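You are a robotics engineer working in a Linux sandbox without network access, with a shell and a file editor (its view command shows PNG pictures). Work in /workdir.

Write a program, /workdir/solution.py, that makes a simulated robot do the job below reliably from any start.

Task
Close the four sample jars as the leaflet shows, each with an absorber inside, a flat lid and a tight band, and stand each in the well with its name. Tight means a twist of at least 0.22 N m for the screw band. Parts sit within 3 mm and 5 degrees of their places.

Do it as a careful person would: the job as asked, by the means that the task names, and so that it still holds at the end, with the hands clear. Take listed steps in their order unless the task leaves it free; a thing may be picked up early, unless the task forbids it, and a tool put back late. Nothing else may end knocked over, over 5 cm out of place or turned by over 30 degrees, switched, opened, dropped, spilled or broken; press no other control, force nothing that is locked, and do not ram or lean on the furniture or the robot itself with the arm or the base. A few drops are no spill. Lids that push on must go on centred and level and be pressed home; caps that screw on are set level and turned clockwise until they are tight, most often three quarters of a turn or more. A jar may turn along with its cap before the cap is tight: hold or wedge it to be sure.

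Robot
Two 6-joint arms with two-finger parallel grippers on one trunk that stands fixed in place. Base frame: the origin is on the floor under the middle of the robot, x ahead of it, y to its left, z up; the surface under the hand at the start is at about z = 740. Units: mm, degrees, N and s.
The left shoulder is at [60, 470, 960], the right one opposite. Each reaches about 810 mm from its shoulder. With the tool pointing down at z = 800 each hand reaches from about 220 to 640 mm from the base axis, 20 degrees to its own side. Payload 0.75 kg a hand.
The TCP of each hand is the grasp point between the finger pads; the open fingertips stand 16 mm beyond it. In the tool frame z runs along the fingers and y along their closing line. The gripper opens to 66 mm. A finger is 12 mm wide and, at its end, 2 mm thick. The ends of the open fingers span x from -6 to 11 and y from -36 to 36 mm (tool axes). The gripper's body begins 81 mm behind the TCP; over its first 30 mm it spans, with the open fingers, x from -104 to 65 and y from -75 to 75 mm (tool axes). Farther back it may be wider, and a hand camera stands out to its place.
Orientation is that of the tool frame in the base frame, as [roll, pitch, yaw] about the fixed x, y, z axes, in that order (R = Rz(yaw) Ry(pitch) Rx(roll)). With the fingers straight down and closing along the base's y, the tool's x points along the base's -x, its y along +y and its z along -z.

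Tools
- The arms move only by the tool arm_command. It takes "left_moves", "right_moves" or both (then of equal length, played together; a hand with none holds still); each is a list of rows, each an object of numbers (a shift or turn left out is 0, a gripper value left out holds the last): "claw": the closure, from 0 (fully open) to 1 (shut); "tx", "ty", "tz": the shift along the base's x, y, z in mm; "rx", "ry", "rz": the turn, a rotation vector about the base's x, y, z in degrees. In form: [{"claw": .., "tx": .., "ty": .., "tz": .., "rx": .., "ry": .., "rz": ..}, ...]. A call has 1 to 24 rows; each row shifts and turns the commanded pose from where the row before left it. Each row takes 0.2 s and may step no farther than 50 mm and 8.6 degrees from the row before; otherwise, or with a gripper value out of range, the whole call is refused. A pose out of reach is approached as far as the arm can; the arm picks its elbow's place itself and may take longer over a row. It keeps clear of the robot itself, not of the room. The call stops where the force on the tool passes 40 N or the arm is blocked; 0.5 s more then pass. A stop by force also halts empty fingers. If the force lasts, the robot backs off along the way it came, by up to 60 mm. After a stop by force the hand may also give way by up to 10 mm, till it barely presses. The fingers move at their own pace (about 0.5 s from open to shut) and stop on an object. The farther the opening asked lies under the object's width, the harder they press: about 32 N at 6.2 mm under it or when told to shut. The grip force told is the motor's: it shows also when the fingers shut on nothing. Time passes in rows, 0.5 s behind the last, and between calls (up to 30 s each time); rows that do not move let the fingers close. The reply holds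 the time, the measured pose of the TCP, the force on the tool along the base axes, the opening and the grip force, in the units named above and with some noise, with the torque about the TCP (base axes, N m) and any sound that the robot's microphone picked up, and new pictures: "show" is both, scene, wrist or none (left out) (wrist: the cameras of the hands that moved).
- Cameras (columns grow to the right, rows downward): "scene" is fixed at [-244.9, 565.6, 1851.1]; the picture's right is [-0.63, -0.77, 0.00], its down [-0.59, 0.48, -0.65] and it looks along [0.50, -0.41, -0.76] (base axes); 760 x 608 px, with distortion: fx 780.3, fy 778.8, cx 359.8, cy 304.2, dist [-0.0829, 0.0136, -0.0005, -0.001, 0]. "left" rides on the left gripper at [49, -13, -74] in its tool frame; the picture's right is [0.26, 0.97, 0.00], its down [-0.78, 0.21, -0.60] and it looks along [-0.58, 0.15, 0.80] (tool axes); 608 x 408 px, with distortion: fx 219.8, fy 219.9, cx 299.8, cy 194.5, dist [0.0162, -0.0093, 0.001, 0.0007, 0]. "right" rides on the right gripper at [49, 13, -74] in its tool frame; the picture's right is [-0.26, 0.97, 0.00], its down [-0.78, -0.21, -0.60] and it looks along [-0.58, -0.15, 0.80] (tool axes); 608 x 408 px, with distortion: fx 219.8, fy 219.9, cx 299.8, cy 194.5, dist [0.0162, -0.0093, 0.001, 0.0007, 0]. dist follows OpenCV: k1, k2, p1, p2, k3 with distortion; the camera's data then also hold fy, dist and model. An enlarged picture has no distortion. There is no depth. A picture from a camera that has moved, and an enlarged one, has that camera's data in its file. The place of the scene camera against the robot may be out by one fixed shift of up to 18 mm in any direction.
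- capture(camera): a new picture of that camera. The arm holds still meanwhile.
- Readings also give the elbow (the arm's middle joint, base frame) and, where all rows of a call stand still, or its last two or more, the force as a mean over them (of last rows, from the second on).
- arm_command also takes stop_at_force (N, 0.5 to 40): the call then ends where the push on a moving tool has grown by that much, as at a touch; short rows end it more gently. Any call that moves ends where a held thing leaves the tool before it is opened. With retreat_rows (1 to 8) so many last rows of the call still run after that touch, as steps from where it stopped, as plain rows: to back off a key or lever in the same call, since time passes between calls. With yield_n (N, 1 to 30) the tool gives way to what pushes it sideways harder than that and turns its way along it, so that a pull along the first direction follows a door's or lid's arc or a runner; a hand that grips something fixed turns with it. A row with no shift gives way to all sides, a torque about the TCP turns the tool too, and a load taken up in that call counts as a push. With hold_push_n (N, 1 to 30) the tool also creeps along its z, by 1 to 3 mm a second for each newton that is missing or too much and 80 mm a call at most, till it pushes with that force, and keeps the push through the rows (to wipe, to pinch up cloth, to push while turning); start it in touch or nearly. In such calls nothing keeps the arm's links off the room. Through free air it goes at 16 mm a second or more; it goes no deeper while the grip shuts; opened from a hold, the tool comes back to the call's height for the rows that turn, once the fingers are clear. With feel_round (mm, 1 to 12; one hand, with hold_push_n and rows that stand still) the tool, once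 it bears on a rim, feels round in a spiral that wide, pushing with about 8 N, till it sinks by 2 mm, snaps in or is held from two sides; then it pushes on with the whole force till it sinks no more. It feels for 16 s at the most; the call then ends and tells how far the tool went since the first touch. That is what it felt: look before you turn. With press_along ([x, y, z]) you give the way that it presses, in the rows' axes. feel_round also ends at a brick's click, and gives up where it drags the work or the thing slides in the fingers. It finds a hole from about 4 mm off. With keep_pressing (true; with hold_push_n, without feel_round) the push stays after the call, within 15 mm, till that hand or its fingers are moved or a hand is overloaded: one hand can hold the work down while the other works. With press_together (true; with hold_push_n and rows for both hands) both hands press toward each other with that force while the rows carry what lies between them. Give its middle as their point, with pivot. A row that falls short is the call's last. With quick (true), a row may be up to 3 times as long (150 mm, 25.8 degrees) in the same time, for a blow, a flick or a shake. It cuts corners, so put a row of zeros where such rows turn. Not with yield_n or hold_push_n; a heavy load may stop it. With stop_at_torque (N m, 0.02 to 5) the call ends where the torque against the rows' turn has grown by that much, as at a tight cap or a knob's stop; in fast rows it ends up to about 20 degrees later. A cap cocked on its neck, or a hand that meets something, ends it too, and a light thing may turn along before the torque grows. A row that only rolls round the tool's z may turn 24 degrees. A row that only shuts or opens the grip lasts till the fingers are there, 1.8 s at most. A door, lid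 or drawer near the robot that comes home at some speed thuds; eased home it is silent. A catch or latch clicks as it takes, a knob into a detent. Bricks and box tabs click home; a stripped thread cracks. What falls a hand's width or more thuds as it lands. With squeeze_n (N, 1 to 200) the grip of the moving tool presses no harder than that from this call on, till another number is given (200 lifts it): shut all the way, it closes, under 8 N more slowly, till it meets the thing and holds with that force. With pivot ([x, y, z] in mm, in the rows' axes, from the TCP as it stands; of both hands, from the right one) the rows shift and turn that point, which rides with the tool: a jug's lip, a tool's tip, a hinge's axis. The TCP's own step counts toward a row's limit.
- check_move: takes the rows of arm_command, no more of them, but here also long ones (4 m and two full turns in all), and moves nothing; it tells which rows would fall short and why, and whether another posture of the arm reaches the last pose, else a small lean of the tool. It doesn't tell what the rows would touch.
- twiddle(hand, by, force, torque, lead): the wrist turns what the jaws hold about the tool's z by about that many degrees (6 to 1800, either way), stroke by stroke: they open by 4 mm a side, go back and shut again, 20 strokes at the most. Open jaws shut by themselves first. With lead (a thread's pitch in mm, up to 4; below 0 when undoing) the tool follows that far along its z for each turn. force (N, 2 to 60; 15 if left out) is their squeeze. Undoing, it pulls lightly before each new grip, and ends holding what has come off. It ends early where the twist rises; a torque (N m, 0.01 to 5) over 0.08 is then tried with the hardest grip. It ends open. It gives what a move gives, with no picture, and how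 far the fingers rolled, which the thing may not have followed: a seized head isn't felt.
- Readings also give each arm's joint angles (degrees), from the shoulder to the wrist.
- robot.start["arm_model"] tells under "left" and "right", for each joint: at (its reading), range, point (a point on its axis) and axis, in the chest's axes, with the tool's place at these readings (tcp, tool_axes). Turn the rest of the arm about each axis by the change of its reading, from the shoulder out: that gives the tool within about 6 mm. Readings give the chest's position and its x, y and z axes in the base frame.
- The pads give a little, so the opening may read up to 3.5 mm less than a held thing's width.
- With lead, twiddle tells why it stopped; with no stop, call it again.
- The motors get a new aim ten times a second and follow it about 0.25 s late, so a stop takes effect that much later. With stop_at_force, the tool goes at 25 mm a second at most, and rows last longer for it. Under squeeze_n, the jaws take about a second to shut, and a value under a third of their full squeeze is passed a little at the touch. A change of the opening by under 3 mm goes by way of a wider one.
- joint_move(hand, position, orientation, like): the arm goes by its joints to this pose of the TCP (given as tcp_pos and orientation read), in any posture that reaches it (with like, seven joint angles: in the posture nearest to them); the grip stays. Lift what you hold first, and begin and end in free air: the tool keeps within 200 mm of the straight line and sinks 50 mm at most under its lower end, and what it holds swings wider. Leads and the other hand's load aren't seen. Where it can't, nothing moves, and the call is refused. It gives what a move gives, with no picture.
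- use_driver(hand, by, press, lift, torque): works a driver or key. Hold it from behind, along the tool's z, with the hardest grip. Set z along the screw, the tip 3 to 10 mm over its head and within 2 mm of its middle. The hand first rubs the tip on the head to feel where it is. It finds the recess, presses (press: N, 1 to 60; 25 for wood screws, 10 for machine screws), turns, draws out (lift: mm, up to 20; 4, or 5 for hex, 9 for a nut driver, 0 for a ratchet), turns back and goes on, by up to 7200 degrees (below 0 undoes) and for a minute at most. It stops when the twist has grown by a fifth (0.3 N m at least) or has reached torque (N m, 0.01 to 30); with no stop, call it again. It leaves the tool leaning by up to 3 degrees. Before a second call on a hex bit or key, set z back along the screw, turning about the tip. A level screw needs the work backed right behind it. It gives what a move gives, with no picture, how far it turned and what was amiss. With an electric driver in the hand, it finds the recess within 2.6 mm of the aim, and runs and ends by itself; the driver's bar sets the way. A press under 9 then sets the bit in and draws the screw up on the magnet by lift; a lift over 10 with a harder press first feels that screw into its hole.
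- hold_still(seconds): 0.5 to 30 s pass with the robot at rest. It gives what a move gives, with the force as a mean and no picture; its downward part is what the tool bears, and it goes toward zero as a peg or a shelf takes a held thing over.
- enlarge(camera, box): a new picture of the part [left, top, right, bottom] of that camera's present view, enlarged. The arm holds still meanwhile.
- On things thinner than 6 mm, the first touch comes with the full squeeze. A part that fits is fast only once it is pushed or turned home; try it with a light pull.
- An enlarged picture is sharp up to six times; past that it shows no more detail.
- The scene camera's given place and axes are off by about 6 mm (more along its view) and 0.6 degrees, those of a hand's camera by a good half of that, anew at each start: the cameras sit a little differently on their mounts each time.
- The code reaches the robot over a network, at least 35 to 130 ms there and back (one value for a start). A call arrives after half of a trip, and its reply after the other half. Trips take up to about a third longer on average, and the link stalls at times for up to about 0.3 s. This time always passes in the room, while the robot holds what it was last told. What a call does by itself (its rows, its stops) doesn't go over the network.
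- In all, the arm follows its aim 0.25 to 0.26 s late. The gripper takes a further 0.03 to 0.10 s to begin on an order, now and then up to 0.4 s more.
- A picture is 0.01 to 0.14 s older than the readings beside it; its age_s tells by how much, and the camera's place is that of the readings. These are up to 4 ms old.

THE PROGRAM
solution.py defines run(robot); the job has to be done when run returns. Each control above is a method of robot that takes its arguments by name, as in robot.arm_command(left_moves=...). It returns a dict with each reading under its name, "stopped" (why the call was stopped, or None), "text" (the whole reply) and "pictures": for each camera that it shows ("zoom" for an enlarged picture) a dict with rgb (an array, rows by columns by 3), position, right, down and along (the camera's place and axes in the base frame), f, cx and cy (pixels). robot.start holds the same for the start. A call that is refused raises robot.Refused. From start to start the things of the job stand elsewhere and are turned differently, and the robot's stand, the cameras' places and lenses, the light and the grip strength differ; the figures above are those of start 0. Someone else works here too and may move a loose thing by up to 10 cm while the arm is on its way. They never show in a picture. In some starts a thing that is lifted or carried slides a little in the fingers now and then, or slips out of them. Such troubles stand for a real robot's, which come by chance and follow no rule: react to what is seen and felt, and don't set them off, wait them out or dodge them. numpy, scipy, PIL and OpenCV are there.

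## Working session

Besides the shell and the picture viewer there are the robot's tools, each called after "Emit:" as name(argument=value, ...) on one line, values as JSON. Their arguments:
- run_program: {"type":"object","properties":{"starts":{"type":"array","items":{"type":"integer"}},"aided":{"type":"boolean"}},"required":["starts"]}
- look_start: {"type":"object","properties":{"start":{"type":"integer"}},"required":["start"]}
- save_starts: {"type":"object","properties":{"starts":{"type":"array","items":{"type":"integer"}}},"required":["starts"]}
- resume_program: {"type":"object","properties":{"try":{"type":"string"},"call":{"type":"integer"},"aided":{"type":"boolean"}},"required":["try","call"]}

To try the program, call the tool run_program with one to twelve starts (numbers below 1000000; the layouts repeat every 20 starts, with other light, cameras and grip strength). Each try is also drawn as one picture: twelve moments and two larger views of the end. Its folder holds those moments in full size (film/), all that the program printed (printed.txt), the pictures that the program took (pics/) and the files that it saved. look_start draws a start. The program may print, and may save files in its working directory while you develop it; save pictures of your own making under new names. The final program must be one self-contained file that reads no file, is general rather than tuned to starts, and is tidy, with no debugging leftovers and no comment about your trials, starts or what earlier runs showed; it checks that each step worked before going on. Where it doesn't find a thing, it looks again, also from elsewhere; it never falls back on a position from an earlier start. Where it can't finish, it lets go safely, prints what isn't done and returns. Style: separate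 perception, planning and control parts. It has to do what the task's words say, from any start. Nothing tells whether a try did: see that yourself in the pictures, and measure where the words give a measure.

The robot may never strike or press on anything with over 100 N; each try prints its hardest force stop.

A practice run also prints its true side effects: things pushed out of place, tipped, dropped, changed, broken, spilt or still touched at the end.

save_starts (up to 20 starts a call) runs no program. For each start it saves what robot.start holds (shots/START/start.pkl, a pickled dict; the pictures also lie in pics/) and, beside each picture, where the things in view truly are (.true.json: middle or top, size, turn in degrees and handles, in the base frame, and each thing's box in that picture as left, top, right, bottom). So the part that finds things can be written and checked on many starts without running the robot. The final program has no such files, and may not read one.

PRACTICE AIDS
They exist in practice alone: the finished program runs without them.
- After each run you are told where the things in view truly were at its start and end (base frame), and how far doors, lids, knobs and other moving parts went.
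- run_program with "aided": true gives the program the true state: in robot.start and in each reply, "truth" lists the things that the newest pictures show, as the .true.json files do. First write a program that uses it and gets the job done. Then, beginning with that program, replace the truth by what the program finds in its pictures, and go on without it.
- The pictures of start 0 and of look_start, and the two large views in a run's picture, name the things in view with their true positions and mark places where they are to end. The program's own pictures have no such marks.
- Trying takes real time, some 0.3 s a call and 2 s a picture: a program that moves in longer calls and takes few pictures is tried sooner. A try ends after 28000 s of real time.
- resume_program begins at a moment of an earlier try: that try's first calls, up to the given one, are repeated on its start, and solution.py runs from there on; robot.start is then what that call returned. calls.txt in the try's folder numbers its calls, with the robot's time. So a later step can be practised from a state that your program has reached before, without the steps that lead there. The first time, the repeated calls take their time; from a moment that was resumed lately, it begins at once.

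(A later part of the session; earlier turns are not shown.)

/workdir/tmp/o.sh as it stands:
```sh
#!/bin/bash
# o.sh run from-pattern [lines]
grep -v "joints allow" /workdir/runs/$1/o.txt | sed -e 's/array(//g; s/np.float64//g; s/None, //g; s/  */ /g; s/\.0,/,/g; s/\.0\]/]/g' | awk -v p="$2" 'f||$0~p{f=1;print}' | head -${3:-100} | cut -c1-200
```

```bash
cd /workdir; ls runs | tail -4; grep "^X\|Trace\|Error\|text" runs/034_start103/o.txt | sed -e 's/array(//g; s/np.float64//g; s/  */ /g; s/\.0,/,/g; s/\.0\]/]/g; s/the left arm stopped: //' | cut -c1-270
```

```text
032_start106
032_start107
032_start108
034_start103
X before free z 819.7 F [ 9.8 -10.5 6.9] M [0.31 0.3 0.02] (([409, 29, 809], 10, 0), ([409, 29, 779], -68, 0), ([371, 74, 753], -12, 0))
X after free through | rolled 280 in 8.6s z 818.3 F [0.2 0.4 2.2] M [ 0.17 -0.04 0.01] (([408, 30, 808], 90, 1), ([409, 29, 780], -168, 1), ([371, 74, 753], -12, 0))
X before second z 819.1 F [ 11.4 -12.7 9.4] M [ 0.34 0.46 -0.01] (([408, 29, 807], 90, 0), ([408, 29, 779], -168, 0), ([371, 74, 753], -12, 0))
X after second through | rolled 199 in 8.6s z 817.7 F [ 4.9 -6.3 5.6] M [0.24 0.43 0.09] (([408, 29, 806], -108, 1), ([408, 28, 779], 124, 1), ([371, 74, 753], -12, 0))
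X before press22 0.2 z 815.5 F [ 5.5 -5. 20.1] M [0.7 0.4 0.03] (([410, 28, 806], -106, 0), ([410, 28, 779], 130, 0), ([371, 74, 753], -12, 0))
 text 61 stopped in row 15 (left hand): the torque grew by the amount asked; the commanded pose is now the measured one
X after press22 0.2 stopped in row 15 (left hand): the torque grew by the amount asked; | rolled 54 in 3.8s z 814.4 F [-1.7 1.3 1.1] M [-0.18 -0.18 -0.09] (([410, 28, 805], -161, 0), ([410, 29, 779], 127, 0), ([371, 74, 753], -12, 0))
X before press22 0.25 z 813.9 F [ 4.4 -4.7 14.9] M [ 0.44 0.41 -0.02] (([410, 28, 805], -161, 1), ([410, 28, 779], 128, 1), ([371, 74, 753], -12, 0))
 text 83 stopped in row 14 (left hand): the torque grew by the amount asked; the commanded pose is now the measured one
X after press22 0.25 stopped in row 14 (left hand): the torque grew by the amount asked; | rolled 52 in 5.8s z 812.0 F [-2.1 2.9 -0.2] M [-0.23 -0.15 -0.1 ] (([410, 29, 806], 154, 1), ([410, 29, 779], 82, 1), ([371, 74, 753], -12, 0))
X before press22 0.3 z 811.8 F [ 2.2 -1.2 14.9] M [ 0.38 0.38 -0.1 ] (([410, 28, 806], 157, 1), ([409, 28, 779], 86, 1), ([371, 74, 753], -12, 0))
X after press22 0.3 through | rolled 59 in 6.0s z 808.0 F [-14.8 20. 6.1] M [-0.28 -0.16 0.14] (([410, 29, 805], 104, 0), ([410, 29, 779], 33, 0), ([371, 74, 753], -12, 0))
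X before free z 821.4 F [ 1.4 -2.6 10.7] M [ 0.27 0.56 -0.06] (([427, 115, 809], -170, 1), ([427, 115, 779], -98, 0), ([371, 74, 753], -12, 0))
X after free through | rolled 280 in 14.4s z 818.8 F [ 1.4 -3.4 6.6] M [0.28 0.38 0.07] (([427, 116, 807], -89, 1), ([427, 115, 780], -145, 1), ([371, 74, 753], -12, 0))
X before second push z 819.8 F [ 8.8 -7.1 6.9] M [ 0.16 0.47 -0.02] (([425, 117, 807], -89, 0), ([425, 117, 779], -145, 0), ([371, 75, 753], -11, 0))
X after second push through | rolled 189 in 6.4s z 809.3 F [ 2.3 -2.4 15.1] M [0.27 0.35 0.27] (([427, 117, 805], 93, 0), ([427, 117, 779], 172, 0), ([371, 75, 753], -11, 0))
X before hold12 0.25 z 816.9 F [ 2.6 -3.7 2.2] M [-0.04 -0.08 0.04] (([426, 117, 805], 95, 0), ([426, 117, 779], 174, 0), ([371, 75, 753], -11, 0))
 text 163 stopped in row 8 (left hand): the torque grew by the amount asked; the commanded pose is now the measured one
X after hold12 0.25 stopped in row 8 (left hand): the torque grew by the amount asked; t | rolled 26 in 3.9s z 813.9 F [-0.5 -0.3 1.1] M [-0.19 -0.02 -0.06] (([427, 116, 805], 76, 0), ([427, 116, 779], 156, 0), ([371, 75, 753], -11, 0))
X before hold18 0.25 z 816.9 F [ 1. -1.2 2.3] M [0.23 0.33 0.04] (([427, 117, 805], 76, 0), ([427, 117, 779], 156, 0), ([371, 75, 753], -11, 0))
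 text 187 stopped in row 4 (left hand): the torque grew by the amount asked; the commanded pose is now the measured one
X after hold18 0.25 stopped in row 4 (left hand): the torque grew by the amount asked; t | rolled 12 in 1.7s z 815.2 F [-0.4 -0.3 2.1] M [-0.21 -0.06 -0.05] (([428, 116, 805], 69, 0), ([427, 116, 779], 150, 0), ([371, 75, 753], -11, 0))
X before hold18 0.3 z 817.7 F [-1.4 1.7 0.3] M [-0.2 -0.07 -0.02] (([427, 115, 805], 68, 0), ([427, 116, 779], 149, 0), ([371, 75, 753], -11, 0))
 text 206 stopped in row 12 (left hand): the torque grew by the amount asked; the commanded pose is now the measured one
X after hold18 0.3 stopped in row 12 (left hand): the torque grew by the amount asked; | rolled 42 in 5.0s z 804.7 F [ 1.5 -2.6 3.9] M [-0.21 -0.13 -0.09] (([428, 116, 805], 42, 0), ([428, 116, 779], 123, 0), ([371, 74, 753], -12, 0))
X before free z 821.7 F [ 6.5 -9. 10.2] M [0.34 0.27 0.06] (([318, 48, 809], -40, 0), ([318, 48, 779], -162, 0), ([371, 74, 753], -12, 0))
X after free through | rolled 280 in 9.8s z 819.8 F [-3.5 5.4 3.9] M [-0.12 -0.01 0.11] (([317, 49, 807], 40, 2), ([318, 48, 780], 158, 2), ([371, 74, 753], -12, 0))
X before second z 818.0 F [ 2.1 -6.8 15.5] M [ 0.37 0.49 -0.03] (([319, 48, 807], 38, 0), ([319, 48, 779], 157, 0), ([371, 74, 753], -12, 0))
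 text 243 stopped in row 22 (left hand): the torque grew by the amount asked; the commanded pose is now the measured one
X after second stopped in row 22 (left hand): the torque grew by the amount asked; | rolled 164 in 7.7s z 816.3 F [ 1.1 -1.2 0.3] M [ 0.08 0.18 -0.04] (([319, 47, 805], -124, 1), ([319, 47, 779], 118, 1), ([371, 74, 753], -12, 0))
X before tilt8 10 0.3 z 814.5 F [ 7.7 -15.3 9. ] M [ 0.42 0.11 -0.1 ] (([320, 48, 806], -124, 1), ([320, 48, 779], 118, 1), ([371, 74, 753], -12, 0))
X after tilt8 10 0.3 through | rolled 39 in 3.2s z 812.8 F [ 4.1 -11.9 4.8] M [0.1 0.28 0.12] (([318, 50, 805], -161, 0), ([318, 50, 779], 81, 0), ([371, 74, 753], -12, 0))
X before tilt12 10 0.3 z 815.7 F [ 8.1 -13.4 9.8] M [ 0.49 0.1 -0.15] (([320, 53, 807], -160, 5), ([319, 51, 781], 82, 5), ([371, 74, 753], -12, 0))
X after tilt12 10 0.3 through | rolled 39 in 3.4s z 814.7 F [-3.9 0.6 3.8] M [-0.35 -0.14 0.3 ] (([319, 54, 808], 162, 7), ([318, 51, 782], 44, 7), ([371, 75, 753], -12, 0))
X before tilt-12 14 0.35 z 818.3 F [-11.9 24. 15.7] M [-0.23 0.1 0.02] (([319, 41, 809], 158, 10), ([319, 45, 783], 39, 10), ([371, 75, 753], -12, 0))
 text 305 stopped in row 7 (left hand): the torque grew by the amount asked; the commanded pose is now the measured one
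X after tilt-12 14 0.35 stopped in row 7 (left hand): the torque grew by the amount asked; t | rolled 21 in 3.1s z 818.4 F [ 0.7 -3.3 1. ] M [-0.17 -0.04 -0.13] (([320, 39, 809], 137, 12), ([319, 45, 784], 23, 12), ([371, 75, 753], -12, 0))
X before free z 821.1 F [ 2.6 -3.5 14.7] M [0.3 0.46 0.03] (([318, 48, 805], 135, 0), ([336, 135, 779], -178, 0), ([371, 75, 753], -12, 0))
X after free through | rolled 280 in 12.8s z 818.3 F [-0.8 -1.5 7.1] M [0.39 0.34 0.08] (([318, 48, 805], 135, 0), ([336, 135, 780], 169, 2), ([371, 75, 753], -12, 0))
X before second z 816.7 F [ 4. -3.4 12.7] M [0.25 0.51 0. ] (([318, 48, 805], 135, 0), ([336, 135, 779], 168, 0), ([371, 75, 753], -12, 0))
X after second through | rolled 199 in 10.3s z 815.0 F [-0.8 -1.6 7.4] M [-0.06 0.15 0.1 ] (([318, 48, 805], 135, 0), ([336, 134, 779], 65, 1), ([371, 75, 753], -12, 0))
X before side10 12 0.3 z 817.0 F [ 11.4 -12.3 10.8] M [ 0.19 0.1 -0.01] (([318, 48, 805], 135, 0), ([336, 136, 779], 69, 0), ([371, 75, 753], -12, 0))
X after side10 12 0.3 through | rolled 39 in 4.2s z 816.5 F [ 8.3 -8.7 7.9] M [ 0.01 -0.04 0.18] (([318, 48, 805], 135, 0), ([335, 135, 779], 32, 1), ([371, 75, 753], -12, 0))
X before side16 12 0.3 z 816.6 F [ 15. -13.2 9.5] M [0.24 0.09 0.03] (([318, 48, 805], 135, 0), ([335, 135, 780], 35, 1), ([371, 75, 753], -12, 0))
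X after side16 12 0.3 through | rolled 39 in 3.4s z 815.3 F [ 9.4 -7.8 7.4] M [-0.06 -0.13 0.2 ] (([318, 48, 805], 135, 0), ([335, 134, 779], 3, 1), ([371, 75, 753], -12, 0))
X before side-16 16 0.35 z 812.5 F [-13. 14.3 11.8] M [0.48 0.29 0.08] (([428, 116, 805], 42, 0), ([339, 133, 782], 5, 8), ([371, 75, 753], -12, 0))
X after side-16 16 0.35 through | rolled 39 in 3.9s z 809.8 F [-10. 2.7 8.9] M [0.17 0.26 0.25] (([319, 49, 805], 135, 0), ([339, 135, 781], -26, 4), ([371, 75, 753], -12, 0))
```

```bash
cd /workdir; grep -A3 "^X after  second push\|^X after  hold18\|^X after  tilt-12" runs/034_start103/o.txt | cut -c1-170; cat runs/032_*/o.txt | grep " text " | sed -e 's/ text [0-9]* //' | sed -e 's/[0-9.]\+/N/g' | sort | uniq -c | sort -rn | head -20 | cut -c1-220
```

```text
X after  second push through | rolled 189 in 6.4s z 809.3 F [ 2.3 -2.4 15.1] M [0.27 0.35 0.27] (([427.0, 117.0, 805.0], 93.0, 0), ([427.0, 117.0, 779.0], 172.0, 0), ([37
  grip 66.0 -> 66.0 at [429.48 113.91 809.19] lean 2 F [ 1.9 -1.4  1.1] q [ 44.  40.  78.  -1.  60. -54.]
pic 21 t=1634 call=151 take/examine/look_in
pic 22 t=1634 call=152 _run_module_as_main/_run_code/take/examine
--
X after  hold18 0.25 the left arm stopped: stopped in row 4 (left hand): the torque grew by the amount asked; t | rolled 12 in 1.7s z 815.2 F [-0.4 -0.3  2.1] M [-0.21 -0
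  grip 66.0 -> 66.2 at [432.07 115.31 815.18] lean 2 F [ 1.  -0.1  0.3] q [44. 40. 76. -1. 62. 33.]
pic 27 t=1696 call=193 take/examine/look_in
pic 28 t=1696 call=194 _run_module_as_main/_run_code/take/examine
--
X after  hold18 0.3 the left arm stopped: stopped in row 12 (left hand): the torque grew by the amount asked;  | rolled 42 in 5.0s z 804.7 F [ 1.5 -2.6  3.9] M [-0.21 -0.
  grip 66.0 -> 65.9 at [436.62 110.64 804.73] lean 3 F [ 1.5 -2.2 -0.3] q [44. 42. 76. -0. 60.  4.]
pic 30 t=1728 call=212 take/examine/look_in
pic 31 t=1728 call=213 _run_module_as_main/_run_code/take/examine
--
X after  tilt-12 14 0.35 the left arm stopped: stopped in row 7 (left hand): the torque grew by the amount asked; t | rolled 21 in 3.1s z 818.4 F [ 0.7 -3.3  1. ] M [-0.1
  grip 66.0 -> 66.1 at [322.06  36.92 818.36] lean 11 F [ 4.2 -7.9  0.5] q [62. 45. 68. -9. 75. 31.]
pic 45 t=1902 call=311 take/examine/look_in
pic 46 t=1902 call=312 _run_module_as_main/_run_code/take/examine
      2   stopped in row N (left hand): the held thing left the tool; the commanded pose is now the measured one
      1   the left tool went since the first touch: [N, -N, -N] | stopped in row N (left hand): it sank and bears again, or is held from two sides; the commanded pose is now the measured one
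      1   the left tool went since the first touch: [N, -N, -N]
      1   the left tool went since the first touch: [-N, N, -N] | stopped in row N (left hand): it sank and bears again, or is held from two sides; the commanded pose is now the measured one
      1   the left tool went since the first touch: [-N, -N, -N]
      1   left hand out of reach, approached as far as the arm can: row N (row N: the arm would meet the robot's body; short by N mm and N degrees)
```

```bash
cd /workdir; tmp/o.sh 032_start104 "===== stand_jar ..pumpkin" 60 | sed -e "s/'tilt', //; s/'q', /q/" | awk '/===== add_sachet/{exit} {print}' | cut -c1-170; echo; tmp/o.sh 032_start100 "the held thing left" 1;  grep -B14 -A12 "Setback: the left arm stopped" runs/032_start107/o.txt | sed -e 's/array(//g; s/np.float64//g; s/None, //g; s/  */ /g; s/\.0,/,/g; s/\.0\]/]/g' | cut -c1-170
```

```text
===== stand_jar ['pumpkin'] call 255 real 448 cpu 34
pic 56 t=460 call=257 stand_jar/choose/inspect
 near ('jar', 'pumpkin', [516.3, 420.8, 790.7]), 0.1, q0.95) TRUE ([521, 415, 784], -3, 0)
 grip 66.0 -> 65.9 at [519.32 422.26 839.54] lean 0 F [ 3.5 -0.2 3.9] q [ 8. 30. 90. -2. 58. 6.]
pic 57 t=465 call=261 stand_jar/pick
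 refit ('jar', 'pumpkin', [516. , 420.5, 790.3]), 0.4, q0.99) moved [-0.3 -0.3 -0.4] TRUE ([521, 415, 784], -3, 0)
 trim [-0.23 0.5 0.27] F [7.1 0.4 1.9]
 grip 0.0 -> 55.5 at [519.16 420.8 802.21] lean 1 F [ 2.9 -1.2 2.8] q [ 8. 34. 92. -3. 52. 6.]
pic 58 t=484 call=271 stand_jar/bring_over/check_hold
 refit ('jar', 'pumpkin', [322.4, 119.2, 818.1]), 3.6, q0.69) moved [ 1.5 -2.7 1.3] TRUE ([320, 121, 795], -64, 1)
 held ('jar', 'pumpkin', [322.4, 119.2, 818.1]), 3.6, q0.69) in tool [ 0.17 0. 10.52] w 51.2
pic 59 t=486 call=273 stand_jar/insert/check_hold
 refit ('jar', 'pumpkin', [320.7, 117.9, 817.5]), 3.8, q0.68) moved [-2.1 0.2 0.5] TRUE ([320, 120, 795], -64, 0)
 held ('jar', 'pumpkin', [320.7, 117.9, 817.5]), 3.8, q0.68) in tool [ 1.34 -1.66 9.88] w 51.7
pic 60 t=486 call=274 stand_jar/insert
 holder ([363.5, 80.9, 765.8]), -84.5, 103, (0.83)) TRUE ([363, 78, 753], -86, 0)
 trim [-1.37 -0.67 13.32] F [-3.1 -3.3 3.7]
 trim [-0.52 -0.32 11.81] F [-5.5 -2.3 5.3]
 trim [-0.3 -0. 10.21] F [-4.1 -3.3 6.3]
 trim [ 0.03 -0.08 7.91] F [-4. -3.7 6. ]
 trim [ 0.14 -0.18 7.71] F [-3. -3.8 8.2]
 trim [ 0.36 -0.99 7.29] F [-1.5 -7.2 7.8]
 sink False [ 0.36 -0.89 7.29]
 text 290 the left tool went since the first touch: [-0.3, -1.4, -1.6]
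 FEEL [324.52 121.37 811.51]
pic 61 t=531 call=294 stand_jar/insert/check_hold
 refit ('jar', 'pumpkin', [326.9, 121.6, 806.8]), 1.5, q0.66) moved [3.4 0.1 1.2] TRUE ([324, 123, 783], -67, 1)
 held ('jar', 'pumpkin', [326.9, 121.6, 806.8]), 1.5, q0.66) in tool [-0.24 1.41 8.73] w 51.1
pic 62 t=531 call=295 stand_jar/insert
 holder ([363.3, 81.9, 765.5]), -84.9, 106, (0.8)) TRUE ([363, 79, 753], -86, 0)
 trim [ 0.42 -1.02 12.85] F [-1.4 0.5 -0.4]
 trim [-0.81 1.52 11.51] F [-2.3 0.4 3.5]
 trim [0.12 0.52 8.46] F [ 3.4 -5.9 5.9]
 trim [0.42 0.01 8.33] F [-0.1 -2.1 8.8]
 trim [0.15 0.03 8.14] F [-4.2 4.9 3.1]
 sink False [0.14 0.02 8.06]
 text 313 the left tool went since the first touch: [0.9, -2.9, -0.9]
 FEEL [323.94 120.13 811.27]
!! Setback: the jar is not in the fingers as it should be.
 grip 66.0 -> 65.6 at [324.65 121.19 816.4 ] lean 6 F [ 8.9 -14.2 -5.2] q [57. 31. 94. -8. 57. -2.]
pic 63 t=585 call=320 stand_jar/choose/survey
pic 64 t=588 call=322 stand_jar/choose/survey
pic 65 t=591 call=324 stand_jar/choose/survey
pic 66 t=594 call=326 stand_jar/choose/survey
pic 67 t=596 call=328 stand_jar/choose/survey
 refit ('band', [447.4, 38.1, 760.9]), 14.4, q0.78) moved [-0.8 1.5 -1.4] TRUE ([354, -113, 762], -153, 0)
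 refit ('band', [332.6, 125.2, 766. ]), 19.3, q0.71) moved [-4.2 -4.8 3.2] TRUE ([354, -113, 762], -153, 0)
 refit ('band', [339.7, 29.4, 766.2]), 23.6, q0.66) moved [-0.6 0.5 1.6] TRUE ([354, -113, 762], -153, 0)
 refit None moved None TRUE ([354, -113, 762], -153, 0)
 refit ('band', [438.4, 137.6, 762.5]), 17.5, q0.79) moved [ 0.4 -0.1 -0.4] TRUE ([354, -113, 762], -153, 0)
 refit None moved None TRUE ([354, -113, 762], -153, 0)
 refit None moved None TRUE ([354, -113, 762], -153, 0)
 refit ('band', [730. , -36. , 763.7]), 21.3, q0.63) moved [ 0.9 -1.5 -0.3] TRUE ([666, -288, 747], 157, 0)
 refit None moved None TRUE ([666, -288, 747], 157, 0)
 refit None moved None TRUE ([354, -113, 762], -153, 0)
 refit None moved None TRUE ([354, -113, 762], -153, 0)
 refit None moved None TRUE ([354, -113, 762], -153, 0)
 refit None moved None TRUE ([354, -113, 762], -153, 0)
 refit None moved None TRUE ([354, -113, 762], -153, 0)
 refit None moved None TRUE ([354, -113, 762], -153, 0)

 text 1063 stopped in row 5 (left hand): the held thing left the tool; the commanded pose is now the measured one
 RELEASE left jar [326.09, 22.11, 785.24] tilt 0.4 TRUE ([320, 23, 780], 113, 2) None None
 grip 64.2 -> 64.3 at [334.27 21.96 792.85] lean 19 F [ 1.7 -1.4 4.2] q [54. 55. 55. 13. 83. 45.]
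pic 43 t=325 call=170 stand_jar/examine/look_in
pic 44 t=325 call=171 stand_jar/examine
 holder ([364.1, 80.6, 766.5]), -170.1, 225, (0.89)) TRUE ([357, 82, 753], -170, 0)
 seated ('jar', 'spinach', [328.2, 22.3, 784.8]), 'tilt', 0, 'q', 0.93) TRUE ([321, 23, 779], 113, 0)
===== stand_jar ['pumpkin'] call 171 real 326 cpu 28
pic 45 t=329 call=173 stand_jar/choose/inspect
 near ('jar', 'pumpkin', [357.1, 299. , 789.1]), 'tilt', 0.2, 'q', 0.96) TRUE ([351, 299, 784], -57, 0)
pic 46 t=332 call=176 stand_jar/pick
 refit ('jar', 'pumpkin', [357. , 298.8, 789.4]), 'tilt', 0.1, 'q', 0.98) moved [-0.1 -0.1 0.4] TRUE ([351, 299, 784], -57, 0)
 trim [ 0.02 -0.61 0.06] F [ 1.4 -1.8 0.7]
 grip 0.0 -> 55.3 at [360.08 296.54 801.17] lean 1 F [-0.1 0.1 -0.6] q [ 31. 18. 122. -3. 41. -2.]
 text 185 stopped in row 2 (left hand): the held thing left the tool; the commanded pose is now the measured one
!! Setback: the left arm stopped: stopped in row 2 (left hand): the held thing left the tool; the commanded pose is now the measured one.
 grip 64.2 -> 63.7 at [358.47 299.42 884.74] lean 1 F [-1.8 0.8 -0.8] q [ 31. 6. 118. -3. 56. -2.]
pic 47 t=355 call=190 stand_jar/choose/survey
pic 48 t=358 call=192 stand_jar/choose/survey
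pic 49 t=361 call=194 stand_jar/choose/survey
pic 50 t=364 call=196 stand_jar/choose/survey
pic 51 t=366 call=198 stand_jar/choose/survey
 refit ('band', [332.2, 15.4, 766.4]), 'tilt', 20.2, 'q', 0.7) moved [-0.4 0.4 1.7] TRUE ([436, -325, 762], 7, 0)
 refit ('band', [367. , 328.8, 766.1]), 'tilt', 12.2, 'q', 0.68) moved [ 1.5 -0.2 2.8] TRUE ([436, -325, 762], 7, 0)
 refit None moved None TRUE ([436, -325, 762], 7, 0)
 refit None moved None TRUE ([436, -325, 762], 7, 0)
 refit ('band', [449.7, 28.4, 760.4]), 'tilt', 14.5, 'q', 0.75) moved [ 0.9 0.4 -1.2] TRUE ([436, -325, 762], 7, 0)
 refit None moved None TRUE ([436, -325, 762], 7, 0)
```

```bash
cd /workdir; grep -B22 -A14 "Setback: the left arm stopped" runs/032_start100/o.txt | sed -e 's/array(//g; s/np.float64//g; s/None, //g; s/  */ /g; s/\.0,/,/g; s/\.0\]/]/g' | grep -v "^ roll" | cut -c1-170; grep -n "band" runs/032_start100/o.txt | grep "=====\|RELEASE\|seated\|Setback" | sed -e 's/array(//g; s/np.float64//g; s/None, //g; s/  */ /g; s/\.0,/,/g; s/\.0\]/]/g' | cut -c1-170 | head -40
```

```text
 grip 66.0 -> 66.2 at [413.88 41.98 817.23] lean 1 F [-1.9 1.3 -0.1] q [ 51. 50. 58. -0. 73. -126.]
pic 220 t=1746 call=1043 tighten
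 refit ('band', [414.8, 43.5, 812.6]), 'tilt', 0.4, 'q', 0.96) moved [-0.9 0.6 -2.8] TRUE ([410, 41, 805], -54, 0)
 trim [ 0.85 -0.84 0.64] F [ 0.8 -1.4 1.2]
 grip 0.0 -> 57.8 at [415.68 42.5 819.74] lean 1 F [-3.6 7. 0.9] q [ 51. 50. 58. -0. 72. 133.]
 text 1063 stopped in row 5 (left hand): the held thing left the tool; the commanded pose is now the measured one
!! Setback: the left arm stopped: stopped in row 5 (left hand): the held thing left the tool; the commanded pose is now the measured one.
 grip 66.0 -> 65.9 at [412.16 44.47 811.7 ] lean 0 F [-1.3 -0.6 -0.3] q [51. 50. 59. -0. 72. 13.]
pic 221 t=1791 call=1069 tighten/examine/look_in
pic 222 t=1791 call=1070 tighten/examine
 holder None TRUE ([394, 63, 753], 96, 0)
pic 223 t=1795 call=1072 tighten/examine/look_at_holder
 holder None TRUE ([394, 63, 753], 96, 0)
pic 224 t=1798 call=1074 tighten/examine/look_at_holder
 holder None TRUE ([394, 63, 753], 96, 0)
pic 225 t=1802 call=1076 tighten/examine/look_at_holder
 holder ([398.9, 64.1, 767.5]), 96.7, 170, (0.52)) TRUE ([394, 63, 753], 96, 0)
pic 226 t=1806 call=1078 tighten/examine/look_in
pic 227 t=1806 call=1079 tighten/examine
 holder ([399.7, 64.8, 767. ]), 97.2, 80, (0.84)) TRUE ([394, 63, 753], 96, 0)
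 seated ('band', [441. , 25.1, 813.1]), 'tilt', 0.2, 'q', 0.98) TRUE ([434, 23, 805], -117, 0)
104: RELEASE right band [370.97, -140, 769.68] tilt 1.5 TRUE ([363, -143, 763], -48, 1) ([454, -150, 766], -89, 0) [-91, 7, -3]
385:===== add_band ['beet'] call 505 real 781 cpu 48
403: RELEASE right band [410.2, 138.78, 824.54] tilt 0.2 TRUE ([404, 136, 818], -138, 1) ([411, 36, 807], -59, 0) [-7, 100, 11]
495:!! Setback: the band does not sit level on the beet jar.
552: RELEASE right band [405.92, 131.59, 822.71] tilt 0.4 TRUE ([456, 181, 769], 34, 166) ([400, 128, 808], -113, 1) [56, 53, -39]
557: seated ('band', [404.1, 129.5, 818.9]), 'tilt', 7.8, 'q', 0.96) TRUE ([456, 181, 769], 34, 166)
561: seated ('band', [404. , 128.3, 819.3]), 'tilt', 7.3, 'q', 0.98) TRUE ([456, 181, 769], 34, 166)
573: RELEASE left band [405.1, 131.97, 825.39] tilt 0.9 TRUE ([456, 181, 769], 34, 166) ([399, 130, 807], -112, 0) [57, 51, -38]
578: seated ('band', [405.1, 131.7, 816.4]), 'tilt', 0.2, 'q', 0.98) TRUE ([456, 181, 769], 34, 166)
579:===== add_band ['spinach'] call 817 real 1240 cpu 79
596: RELEASE right band [318.57, 122.91, 824.79] tilt 0.1 TRUE ([313, 121, 818], 85, 0) ([400, 129, 807], -111, 0) [-87, -8, 11]
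601: seated ('band', [320.5, 124.9, 818.9]), 'tilt', 9.7, 'q', 0.95) TRUE ([314, 122, 812], 89, 10)
605: seated ('band', [320.3, 123. , 819.7]), 'tilt', 9.6, 'q', 0.98) TRUE ([314, 122, 812], 89, 10)
616: RELEASE left band [317.41, 122.65, 825.51] tilt 0.7 TRUE ([312, 120, 818], 88, 1) ([400, 129, 807], -111, 0) [-88, -9, 11]
621: seated ('band', [317.5, 120.5, 816.7]), 'tilt', 0.2, 'q', 0.97) TRUE ([312, 120, 809], 88, 0)
622:===== add_band ['pumpkin'] call 879 real 1330 cpu 84
639: RELEASE right band [417.53, 41.13, 822.89] tilt 0.5 TRUE ([411, 38, 816], 120, 1) ([411, 38, 807], -57, 0) [0, 0, 9]
644: seated ('band', [416.8, 40.5, 815.8]), 'tilt', 0.2, 'q', 0.98) TRUE ([410, 38, 809], 120, 0)
645:===== add_band ['tomato'] call 918 real 1391 cpu 88
836:!! Setback: no band is to be found.
845: seated ('band', [416.6, 39.6, 816.8]), 'tilt', 0.3, 'q', 0.99) TRUE ([410, 38, 809], 120, 0)
900: seated ('band', [441. , 25.1, 813.1]), 'tilt', 0.2, 'q', 0.98) TRUE ([434, 23, 805], -117, 0)
940:!! Setback: no band sits level on the pumpkin jar.
954: seated ('band', [435.9, 32.8, 813. ]), 'tilt', 0.2, 'q', 0.96) TRUE ([429, 30, 805], 107, 0)
969: seated ('band', [425.9, 121.7, 816.7]), 'tilt', 0.3, 'q', 0.96) TRUE ([468, 176, 769], 50, 165)
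1034: seated ('band', [331.5, 110.7, 816.8]), 'tilt', 0.1, 'q', 0.98) TRUE ([326, 110, 809], 92, 0)
1084:!! Setback: the band on the spinach jar is not tight.
1098: seated ('band', [326.3, 124.2, 812.8]), 'tilt', 0.1, 'q', 0.98) TRUE ([320, 122, 805], 34, 0)
```

```bash
cd /workdir; ls; wc -l src/*.py; cat mk.sh; cat src/g_job.py
```

```text
exp
mk.sh
pics
runs
shots
solution.py
src
src_029
start0
tmp
  165 src/a_geometry.py
  249 src/b_perception.py
  317 src/b_things.py
   54 src/b_ztable.py
   71 src/c_calibration.py
  276 src/d_planning.py
  223 src/e_control.py
  201 src/f_scout.py
  329 src/g_job.py
 1885 total
#!/bin/bash
# ./mk.sh -> final file; ./mk.sh dev [more] -> with development hooks
cd /workdir; cat src/[a-g]_*.py > solution.py; for e in "$@"; do cat exp/$e.py >> solution.py; done; python -c "import ast;ast.parse(open('solution.py').read())"; python -m pyflakes solution.py 2>/dev/null | head


RELEASE = {"jar": 0.0, "sachet": 40.0, "lid": 4.5, "band": 8.5}  # how far over its seat each kind is let go
TIGHT = 0.36  # N m as read, which includes the wrist's own friction


class Missing(Setback):
    """A thing was looked for everywhere in vain."""


class Job:
    """The leaflet's steps, each with its check."""

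    def __init__(self, robot):
        self.scout = Scout(robot)
        self.turned = dict.fromkeys(WELLS, 0.0)

    def attempt(self, step, *arguments, tries=4):
        """Run a step until it goes through; tells whether it did."""
        for _ in range(tries):
            try:
                step(*arguments)
                return True
            except Setback as setback:
                print(f"Setback: {setback}.")
                self.recover()
                if isinstance(setback, Missing):
                    break
        return False

    def recover(self):
        """Get the working hand empty and into free air."""
        arm = self.scout.arms[self.scout.active or "left"]
        for _ in range(3):
            try:
                if arm.held and arm.width > GRIPS[arm.held.kind].widths[0]:
                    arm.rise(30.0)
                    self.put_aside(arm)
                else:
                    arm.held = None
                    arm.grip(arm.opening)
                    arm.rise(40.0)
                return
            except Setback as setback:
                print(f"Setback: {setback}.")

    # ---- picking up and putting down

    def choose(self, kind, name, goal):
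        """An arm, and a loose thing of this kind, seen by it from close by, that is easy to take to goal."""
        scout = self.scout
        hands = sorted(HANDS, key=lambda hand: hand != HAND_FOR[kind])
        searches = [(hands[:1], (0, 0)), (hands, (-35, 30)), (hands, (30, -35))]
        while scout.known(kind, name) or searches:
            if not scout.known(kind, name):
                scout.survey(*searches.pop(0))
            options = []
            for hand in hands:
                if cheapest(options)[0] > 25:
                    options += [(min(plan_grasp(scout.bodies[hand], scout.relief([thing.position, goal]), thing, goal)[0],
                                     30 + thing.apart(scout.arms[hand].chain.shoulder) / 100)
                                 + 20 * max(0, 0.85 - thing.quality), (hand, thing)) for thing in scout.known(kind, name)]
            if options:
                hand, thing = cheapest(options)[1]
                seen = scout.inspect(scout.use(hand), thing)
                if seen:
                    return scout.arms[hand], seen
        raise Missing(f"no {kind} is to be found")

    def pick(self, arm, thing, goal, lift=25.0):
        scout, grip = self.scout, GRIPS[thing.kind]
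        relief = scout.relief([thing.position, goal])
        T = need(plan_grasp(arm.body, relief, thing, goal), f"no way to grasp the {thing.kind}")
        arm.travel(shifted(T, hover_height(thing) * thing.axis), scout.relief())
        if abs(arm.width - grip.opening) > 3:
            arm.grip(grip.opening)
        seen = refit(arm.look(thing.position, 45.0), thing, (3, 3, 1.5), 0.3 if thing.tilt < 4 else 2.0)
        if seen is None:
            raise Setback(f"the {thing.kind} is no longer where it was")
        arm.approach(shifted(T, seen.position - thing.position), within=1.0, tall=grip.tall, back=3 * thing.axis)
        if not grip.widths[0] < arm.grip(0.0, squeeze_n=grip.squeeze) < grip.widths[1]:
            raise Setback(f"the fingers missed the {thing.kind}")
        arm.held = seen.at(inv(arm.pose) @ seen.pose)
        arm.held.pose[1, 3] = 0.0
        scout.loose = [old for old in scout.loose if old is not thing]
        arm.rise(lift)

    def check_hold(self, arm):
        """Make sure that the thing is still held, and see how it now lies in the fingers."""
        held = arm.held
        if held.kind != "sachet" and arm.width > GRIPS[held.kind].widths[0]:
            held = find_held(arm.look(apply(arm.pose, held.position - 8 * held.axis), 50.0), arm.pose, held)
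        if held is None or arm.width < GRIPS[held.kind].widths[0]:
            raise Setback(f"the {arm.held.kind} is not in the fingers as it should be")
        arm.held = held

    def bring_over(self, arm, goal, height):
        """Carry the held thing to height above goal; gives the tool pose for letting go at goal."""
        relief = self.scout.relief([goal])
        T = need(plan_release(arm.body, relief, arm.held, goal), f"no way to put the {arm.held.kind} down")
        arm.travel(shifted(T, height * UP), self.scout.relief())
        self.check_hold(arm)
        return levelled(T, arm.held, goal)

    def let_go(self, arm):
        width, arm.held = min(OPEN, arm.width + 9), None
        arm.grip(width)
        arm.rise(35.0)

    def put_aside(self, arm, spot=None):
        if spot is None:
            spot = need(plan_parking(arm.body, self.scout.relief(), arm.held.at(arm.pose)), "no free spot")
        thing = arm.held.at(pose(spot))
        arm.approach(self.bring_over(arm, spot + UP, 20.0), within=3.0, tall=1.0)
        self.let_go(arm)
        self.scout.note(thing, True)

    # ---- the holder

    def clear_way(self, place):
        scout = self.scout
        for _ in range(8):
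            things = in_the_way(scout.table, scout.holder, place, scout.loose)
            if not things:
                return
            arm = scout.use(HAND_FOR[things[0].kind])
            seen = scout.inspect(arm, things[0])
            if seen and in_the_way(scout.table, scout.holder, place, [seen]):
                barred = corridor(scout.table, scout.holder, place, 20.0)
                spot = need(plan_parking(arm.body, scout.relief([seen.position]), seen, barred), "no free spot")
                self.pick(arm, seen, spot)
                self.put_aside(arm, spot)
        raise Setback("the holder's way is not clear")

    def fetch_holder(self):
        """Draw the holder to where both hands can work at all its wells."""
        scout = self.scout
        place = plan_working_place(scout.bodies, scout.table, scout.holder, scout.loose)
        if place is scout.holder:
            return
        for _ in range(4):
            self.clear_way(place)
            arm = scout.use("left")
            view = scout.look(arm, (place + scout.holder)[:3, 3] / 2 - (40, 0, 0), distance=320.0)
            scout.refit_holder(view, 30.0)
            scout.take_in(view, 220.0)
            if not in_the_way(scout.table, scout.holder, place, scout.loose):
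                break
        scout.look_at_holder(arm)
        shift = (place - scout.holder)[:3, 3]
        T = need(plan_drag(arm.body, scout.relief(holder=False), scout.holder, shift), "no way to grasp the holder")
        arm.grip(52.0)
        arm.travel(shifted(T, 25 * UP), scout.relief())
        arm.approach(T, within=2.0, tall=1.5)
        if not 27 < arm.grip(0.0, squeeze_n=200) < 37:
            raise Setback("the fingers missed the holder")
        arm.slide(shifted(T, shift), step=6.0, learn=False)
        scout.holder = place
        arm.grip(50.0)
        arm.rise(35.0)
        scout.look_at_holder(arm)
        if reach_cost(scout.bodies, scout.holder) > reach_cost(scout.bodies, place) + 2.5:
            raise Setback("the holder is not yet in reach")

    def return_holder(self):
        scout, arm = self.scout, self.scout.use("left")
        arm.grip(OPEN)
        for _ in range(6):
            scout.look_at_holder(arm)
            if norm((scout.holder - scout.home)[:2, 3]) < 22:
                return
            relief = scout.relief()
            start, end = need(plan_push(arm.body, relief, scout.holder, scout.home), "no way to push the holder")
            arm.travel(start, relief)
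            arm.slide(end, step=5.0, learn=False)
            way = (end - start)[:3, 3]
            arm.slide(shifted(end, -8 * unit(way)), learn=False)
            arm.rise(30.0)
            scout.set_holder(shifted(scout.holder, way - 10 * unit(way)))
        raise Setback("the holder is not back in its place")

    # ---- the leaflet's steps

    def stand_jar(self, name):
        scout = self.scout
        goal, jar = scout.seat(name, "jar"), scout.stacks[name].pop("jar", None)
        arm, jar = (scout.use("left"), jar) if jar else self.choose("jar", name, goal)
        self.pick(arm, jar, goal)
        T = self.bring_over(arm, goal, 32.0)
        arm.slide(shifted(T, 25 * UP), step=3.0)
        self.insert(arm, name)
        scout.stacks[name]["jar"] = arm.held.at(pose(scout.seat(name, "jar")))
        self.let_go(arm)
        if not scout.sits_well(name, scout.examine(arm, name, ["jar"]), "jar"):
            raise Setback(f"the {name} jar does not stand in its well")

    def insert(self, arm, name):
        """Let the held jar down into its well from just above it."""
        scout = self.scout
        for _ in range(4):
            self.check_hold(arm)
            fit = scout.refit_holder(arm.look(), 10.0)
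            mouth = well(fit.pose if fit else scout.holder, name)
            foot, top = apply(arm.held.pose, [0, 0, -arm.held.below]), arm.pose
            if not arm.sink(foot, mouth - 4 * UP):
                arm.feel_round(3.0)
            depth = mouth[2] - apply(arm.pose, foot)[2]
            if depth > 3:
                if arm.aim_known:
                    arm.slide(shifted(arm.pose, (depth - 16.5) * UP), step=2.0, learn=False)
                if mouth[2] - apply(arm.pose, foot)[2] > 12:
                    return
            arm.rise(max(depth, 0) + 12.0)
            arm.slide(levelled(top, arm.held, mouth + (arm.held.below + 7) * UP), step=4.0)
        raise Setback(f"the {name} jar does not go into its well")

    def lay_on(self, arm, thing, name):
        """Fetch a sachet, lid or band, or lift one that lies askew, and let it go just over its seat."""
        scout, kind = self.scout, thing.kind
        goal = scout.seat(name, kind) + RELEASE[kind] * UP
        if thing.apart(goal) < 15:
            self.pick(arm, thing, goal, 12.0)
            self.check_hold(arm)
        else:
            self.pick(arm, thing, goal)
            self.bring_over(arm, goal, 25.0 if kind == "sachet" else 16.0)
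        scout.refit_holder(arm.look(), 10.0)
        now = scout.seat(name, kind) + RELEASE[kind] * UP
        goal = now if norm((now - goal)[:2]) > 2 else (now + goal) / 2
        point = apply(carried_frame(arm.held), [0, 0, 0 if kind == "sachet" else -arm.held.below])
        arm.approach(levelled(arm.pose, arm.held, goal), point, *((0.8, 1.5) if kind == "sachet" else (0.3, 0.8)))
        self.let_go(arm)

    def add_sachet(self, name):
        scout = self.scout
        arm, sachet = self.choose("sachet", None, scout.seat(name, "sachet") + RELEASE["sachet"] * UP)
        self.lay_on(arm, sachet, name)
        if covered_filling(scout.look_in(arm, name, -8), scout.stacks[name]["jar"]) < 150:
            raise Setback(f"no sachet lies in the {name} jar")

    def cover(self, name, kinds):
        """Build up a jar to the first of these kinds. The left hand, which can stand upright there, mends what lies askew."""
        scout, arm = self.scout, self.scout.use("right")
        for _ in range(7):
            top = scout.examine(arm, name, kinds)
            if top is None:
                raise Setback(f"the {name} jar is not ready for its {kinds[0]}")
            if scout.sits_well(name, top, kinds[0]):
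                return
            if top.kind == "jar" or scout.sits_well(name, top, top.kind):
                kind = kinds[kinds.index(top.kind) - 1]
                arm, thing = self.choose(kind, None, scout.seat(name, kind) + RELEASE[kind] * UP)
                self.lay_on(arm, thing, name)
            elif arm.hand == "left":
                self.lay_on(arm, scout.stacks[name].pop(top.kind), name)
            else:
                arm = scout.use("left")
        raise Setback(f"the {kinds[0]} does not sit level on the {name} jar")

    def add_lid(self, name):
        self.cover(name, ["lid", "jar"])

    def add_band(self, name):
        self.cover(name, ["band", "lid", "jar"])

    def tighten(self, name):
        """Turn the band clockwise, stroke by stroke, until it holds against the twist."""
        scout, arm = self.scout, self.scout.use("left")
        band = scout.examine(arm, name, ["band"])
        arm.grip(OPEN)
        for _ in range(4):
            if not scout.sits_well(name, band, "band"):
                raise Setback(f"no band sits level on the {name} jar")
            R = tool_axes(bearing(arm.body, band.position)) @ rot_z(-135)
            arm.travel(pose(band.position + 29 * UP, R), scout.relief())
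            band = refit(arm.look(band.position, 45.0), band, (3, 3, 3), 0.3)
            if band:
                arm.approach(pose(band.position + 6.5 * UP, R), within=0.6, tall=0.8)
                if not 56.3 < arm.grip(0.0, squeeze_n=200) < 60.5:
                    raise Setback("the fingers missed the band")
                if self.stroke(arm, name):
                    return
        raise Setback(f"the band on the {name} jar is not tight")

    def stroke(self, arm, name):
        """Turn the held band as far as the wrist goes, and let go. True once it is tight.

        Toward the end the jar is pressed onto the well's floor, so that it does not turn along."""
        depth, torques = 0.0, [0.0, 0.0]
        while arm.q[5] > -125 and min(torques[-2:]) < TIGHT:
            late = self.turned[name] - 340
            wanted, angle = (6.0, 40.0) if late < 0 else (min(17.0 + 3 * (late // 60), 23.0), 20.0)
            if wanted != depth:
                arm.press(wanted - depth)
                depth = wanted
            torques.append(arm.roll(angle, angle / 5))
            self.turned[name] += angle
        arm.press(-depth - 2)
        arm.grip(OPEN)
        arm.aim_known = False
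        arm.rise(30.0)
        return min(torques[-2:]) >= TIGHT

    def work(self):
        """Do the job; gives what is left undone."""
        scout = self.scout
        if not (self.attempt(scout.calibrate, tries=2) and self.attempt(scout.survey, tries=2)):
            return ["everything: the holder was not found"]
        self.attempt(self.fetch_holder)
        undone = {}
        for step, hand, words in ((self.stand_jar, "left", "is not in its well"), (self.add_sachet, "left", "has no absorber"),
                                  (self.add_lid, "right", "has no lid"), (self.add_band, "right", "has no band"),
                                  (self.tighten, "left", "is not tight")):
            shoulder = scout.arms[hand].chain.shoulder
            self.attempt(lambda: scout.look_at_holder(scout.use(hand)))
            for name in sorted(WELLS, key=lambda name: -norm(well(scout.holder, name) - shoulder)):
                if name not in undone and not self.attempt(step, name):
                    undone[name] = f"the {name} jar {words}"
        if not self.attempt(self.return_holder):
            undone["holder"] = "the holder is not back in its place"
        return list(undone.values())


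def run(robot):
    job = Job(robot)
    undone = job.work()
    for hand in HANDS:
        job.attempt(job.scout.rest, hand)
    print("Not done: " + "; ".join(undone) + "." if undone else "All four jars are closed and stand in their wells.")
```

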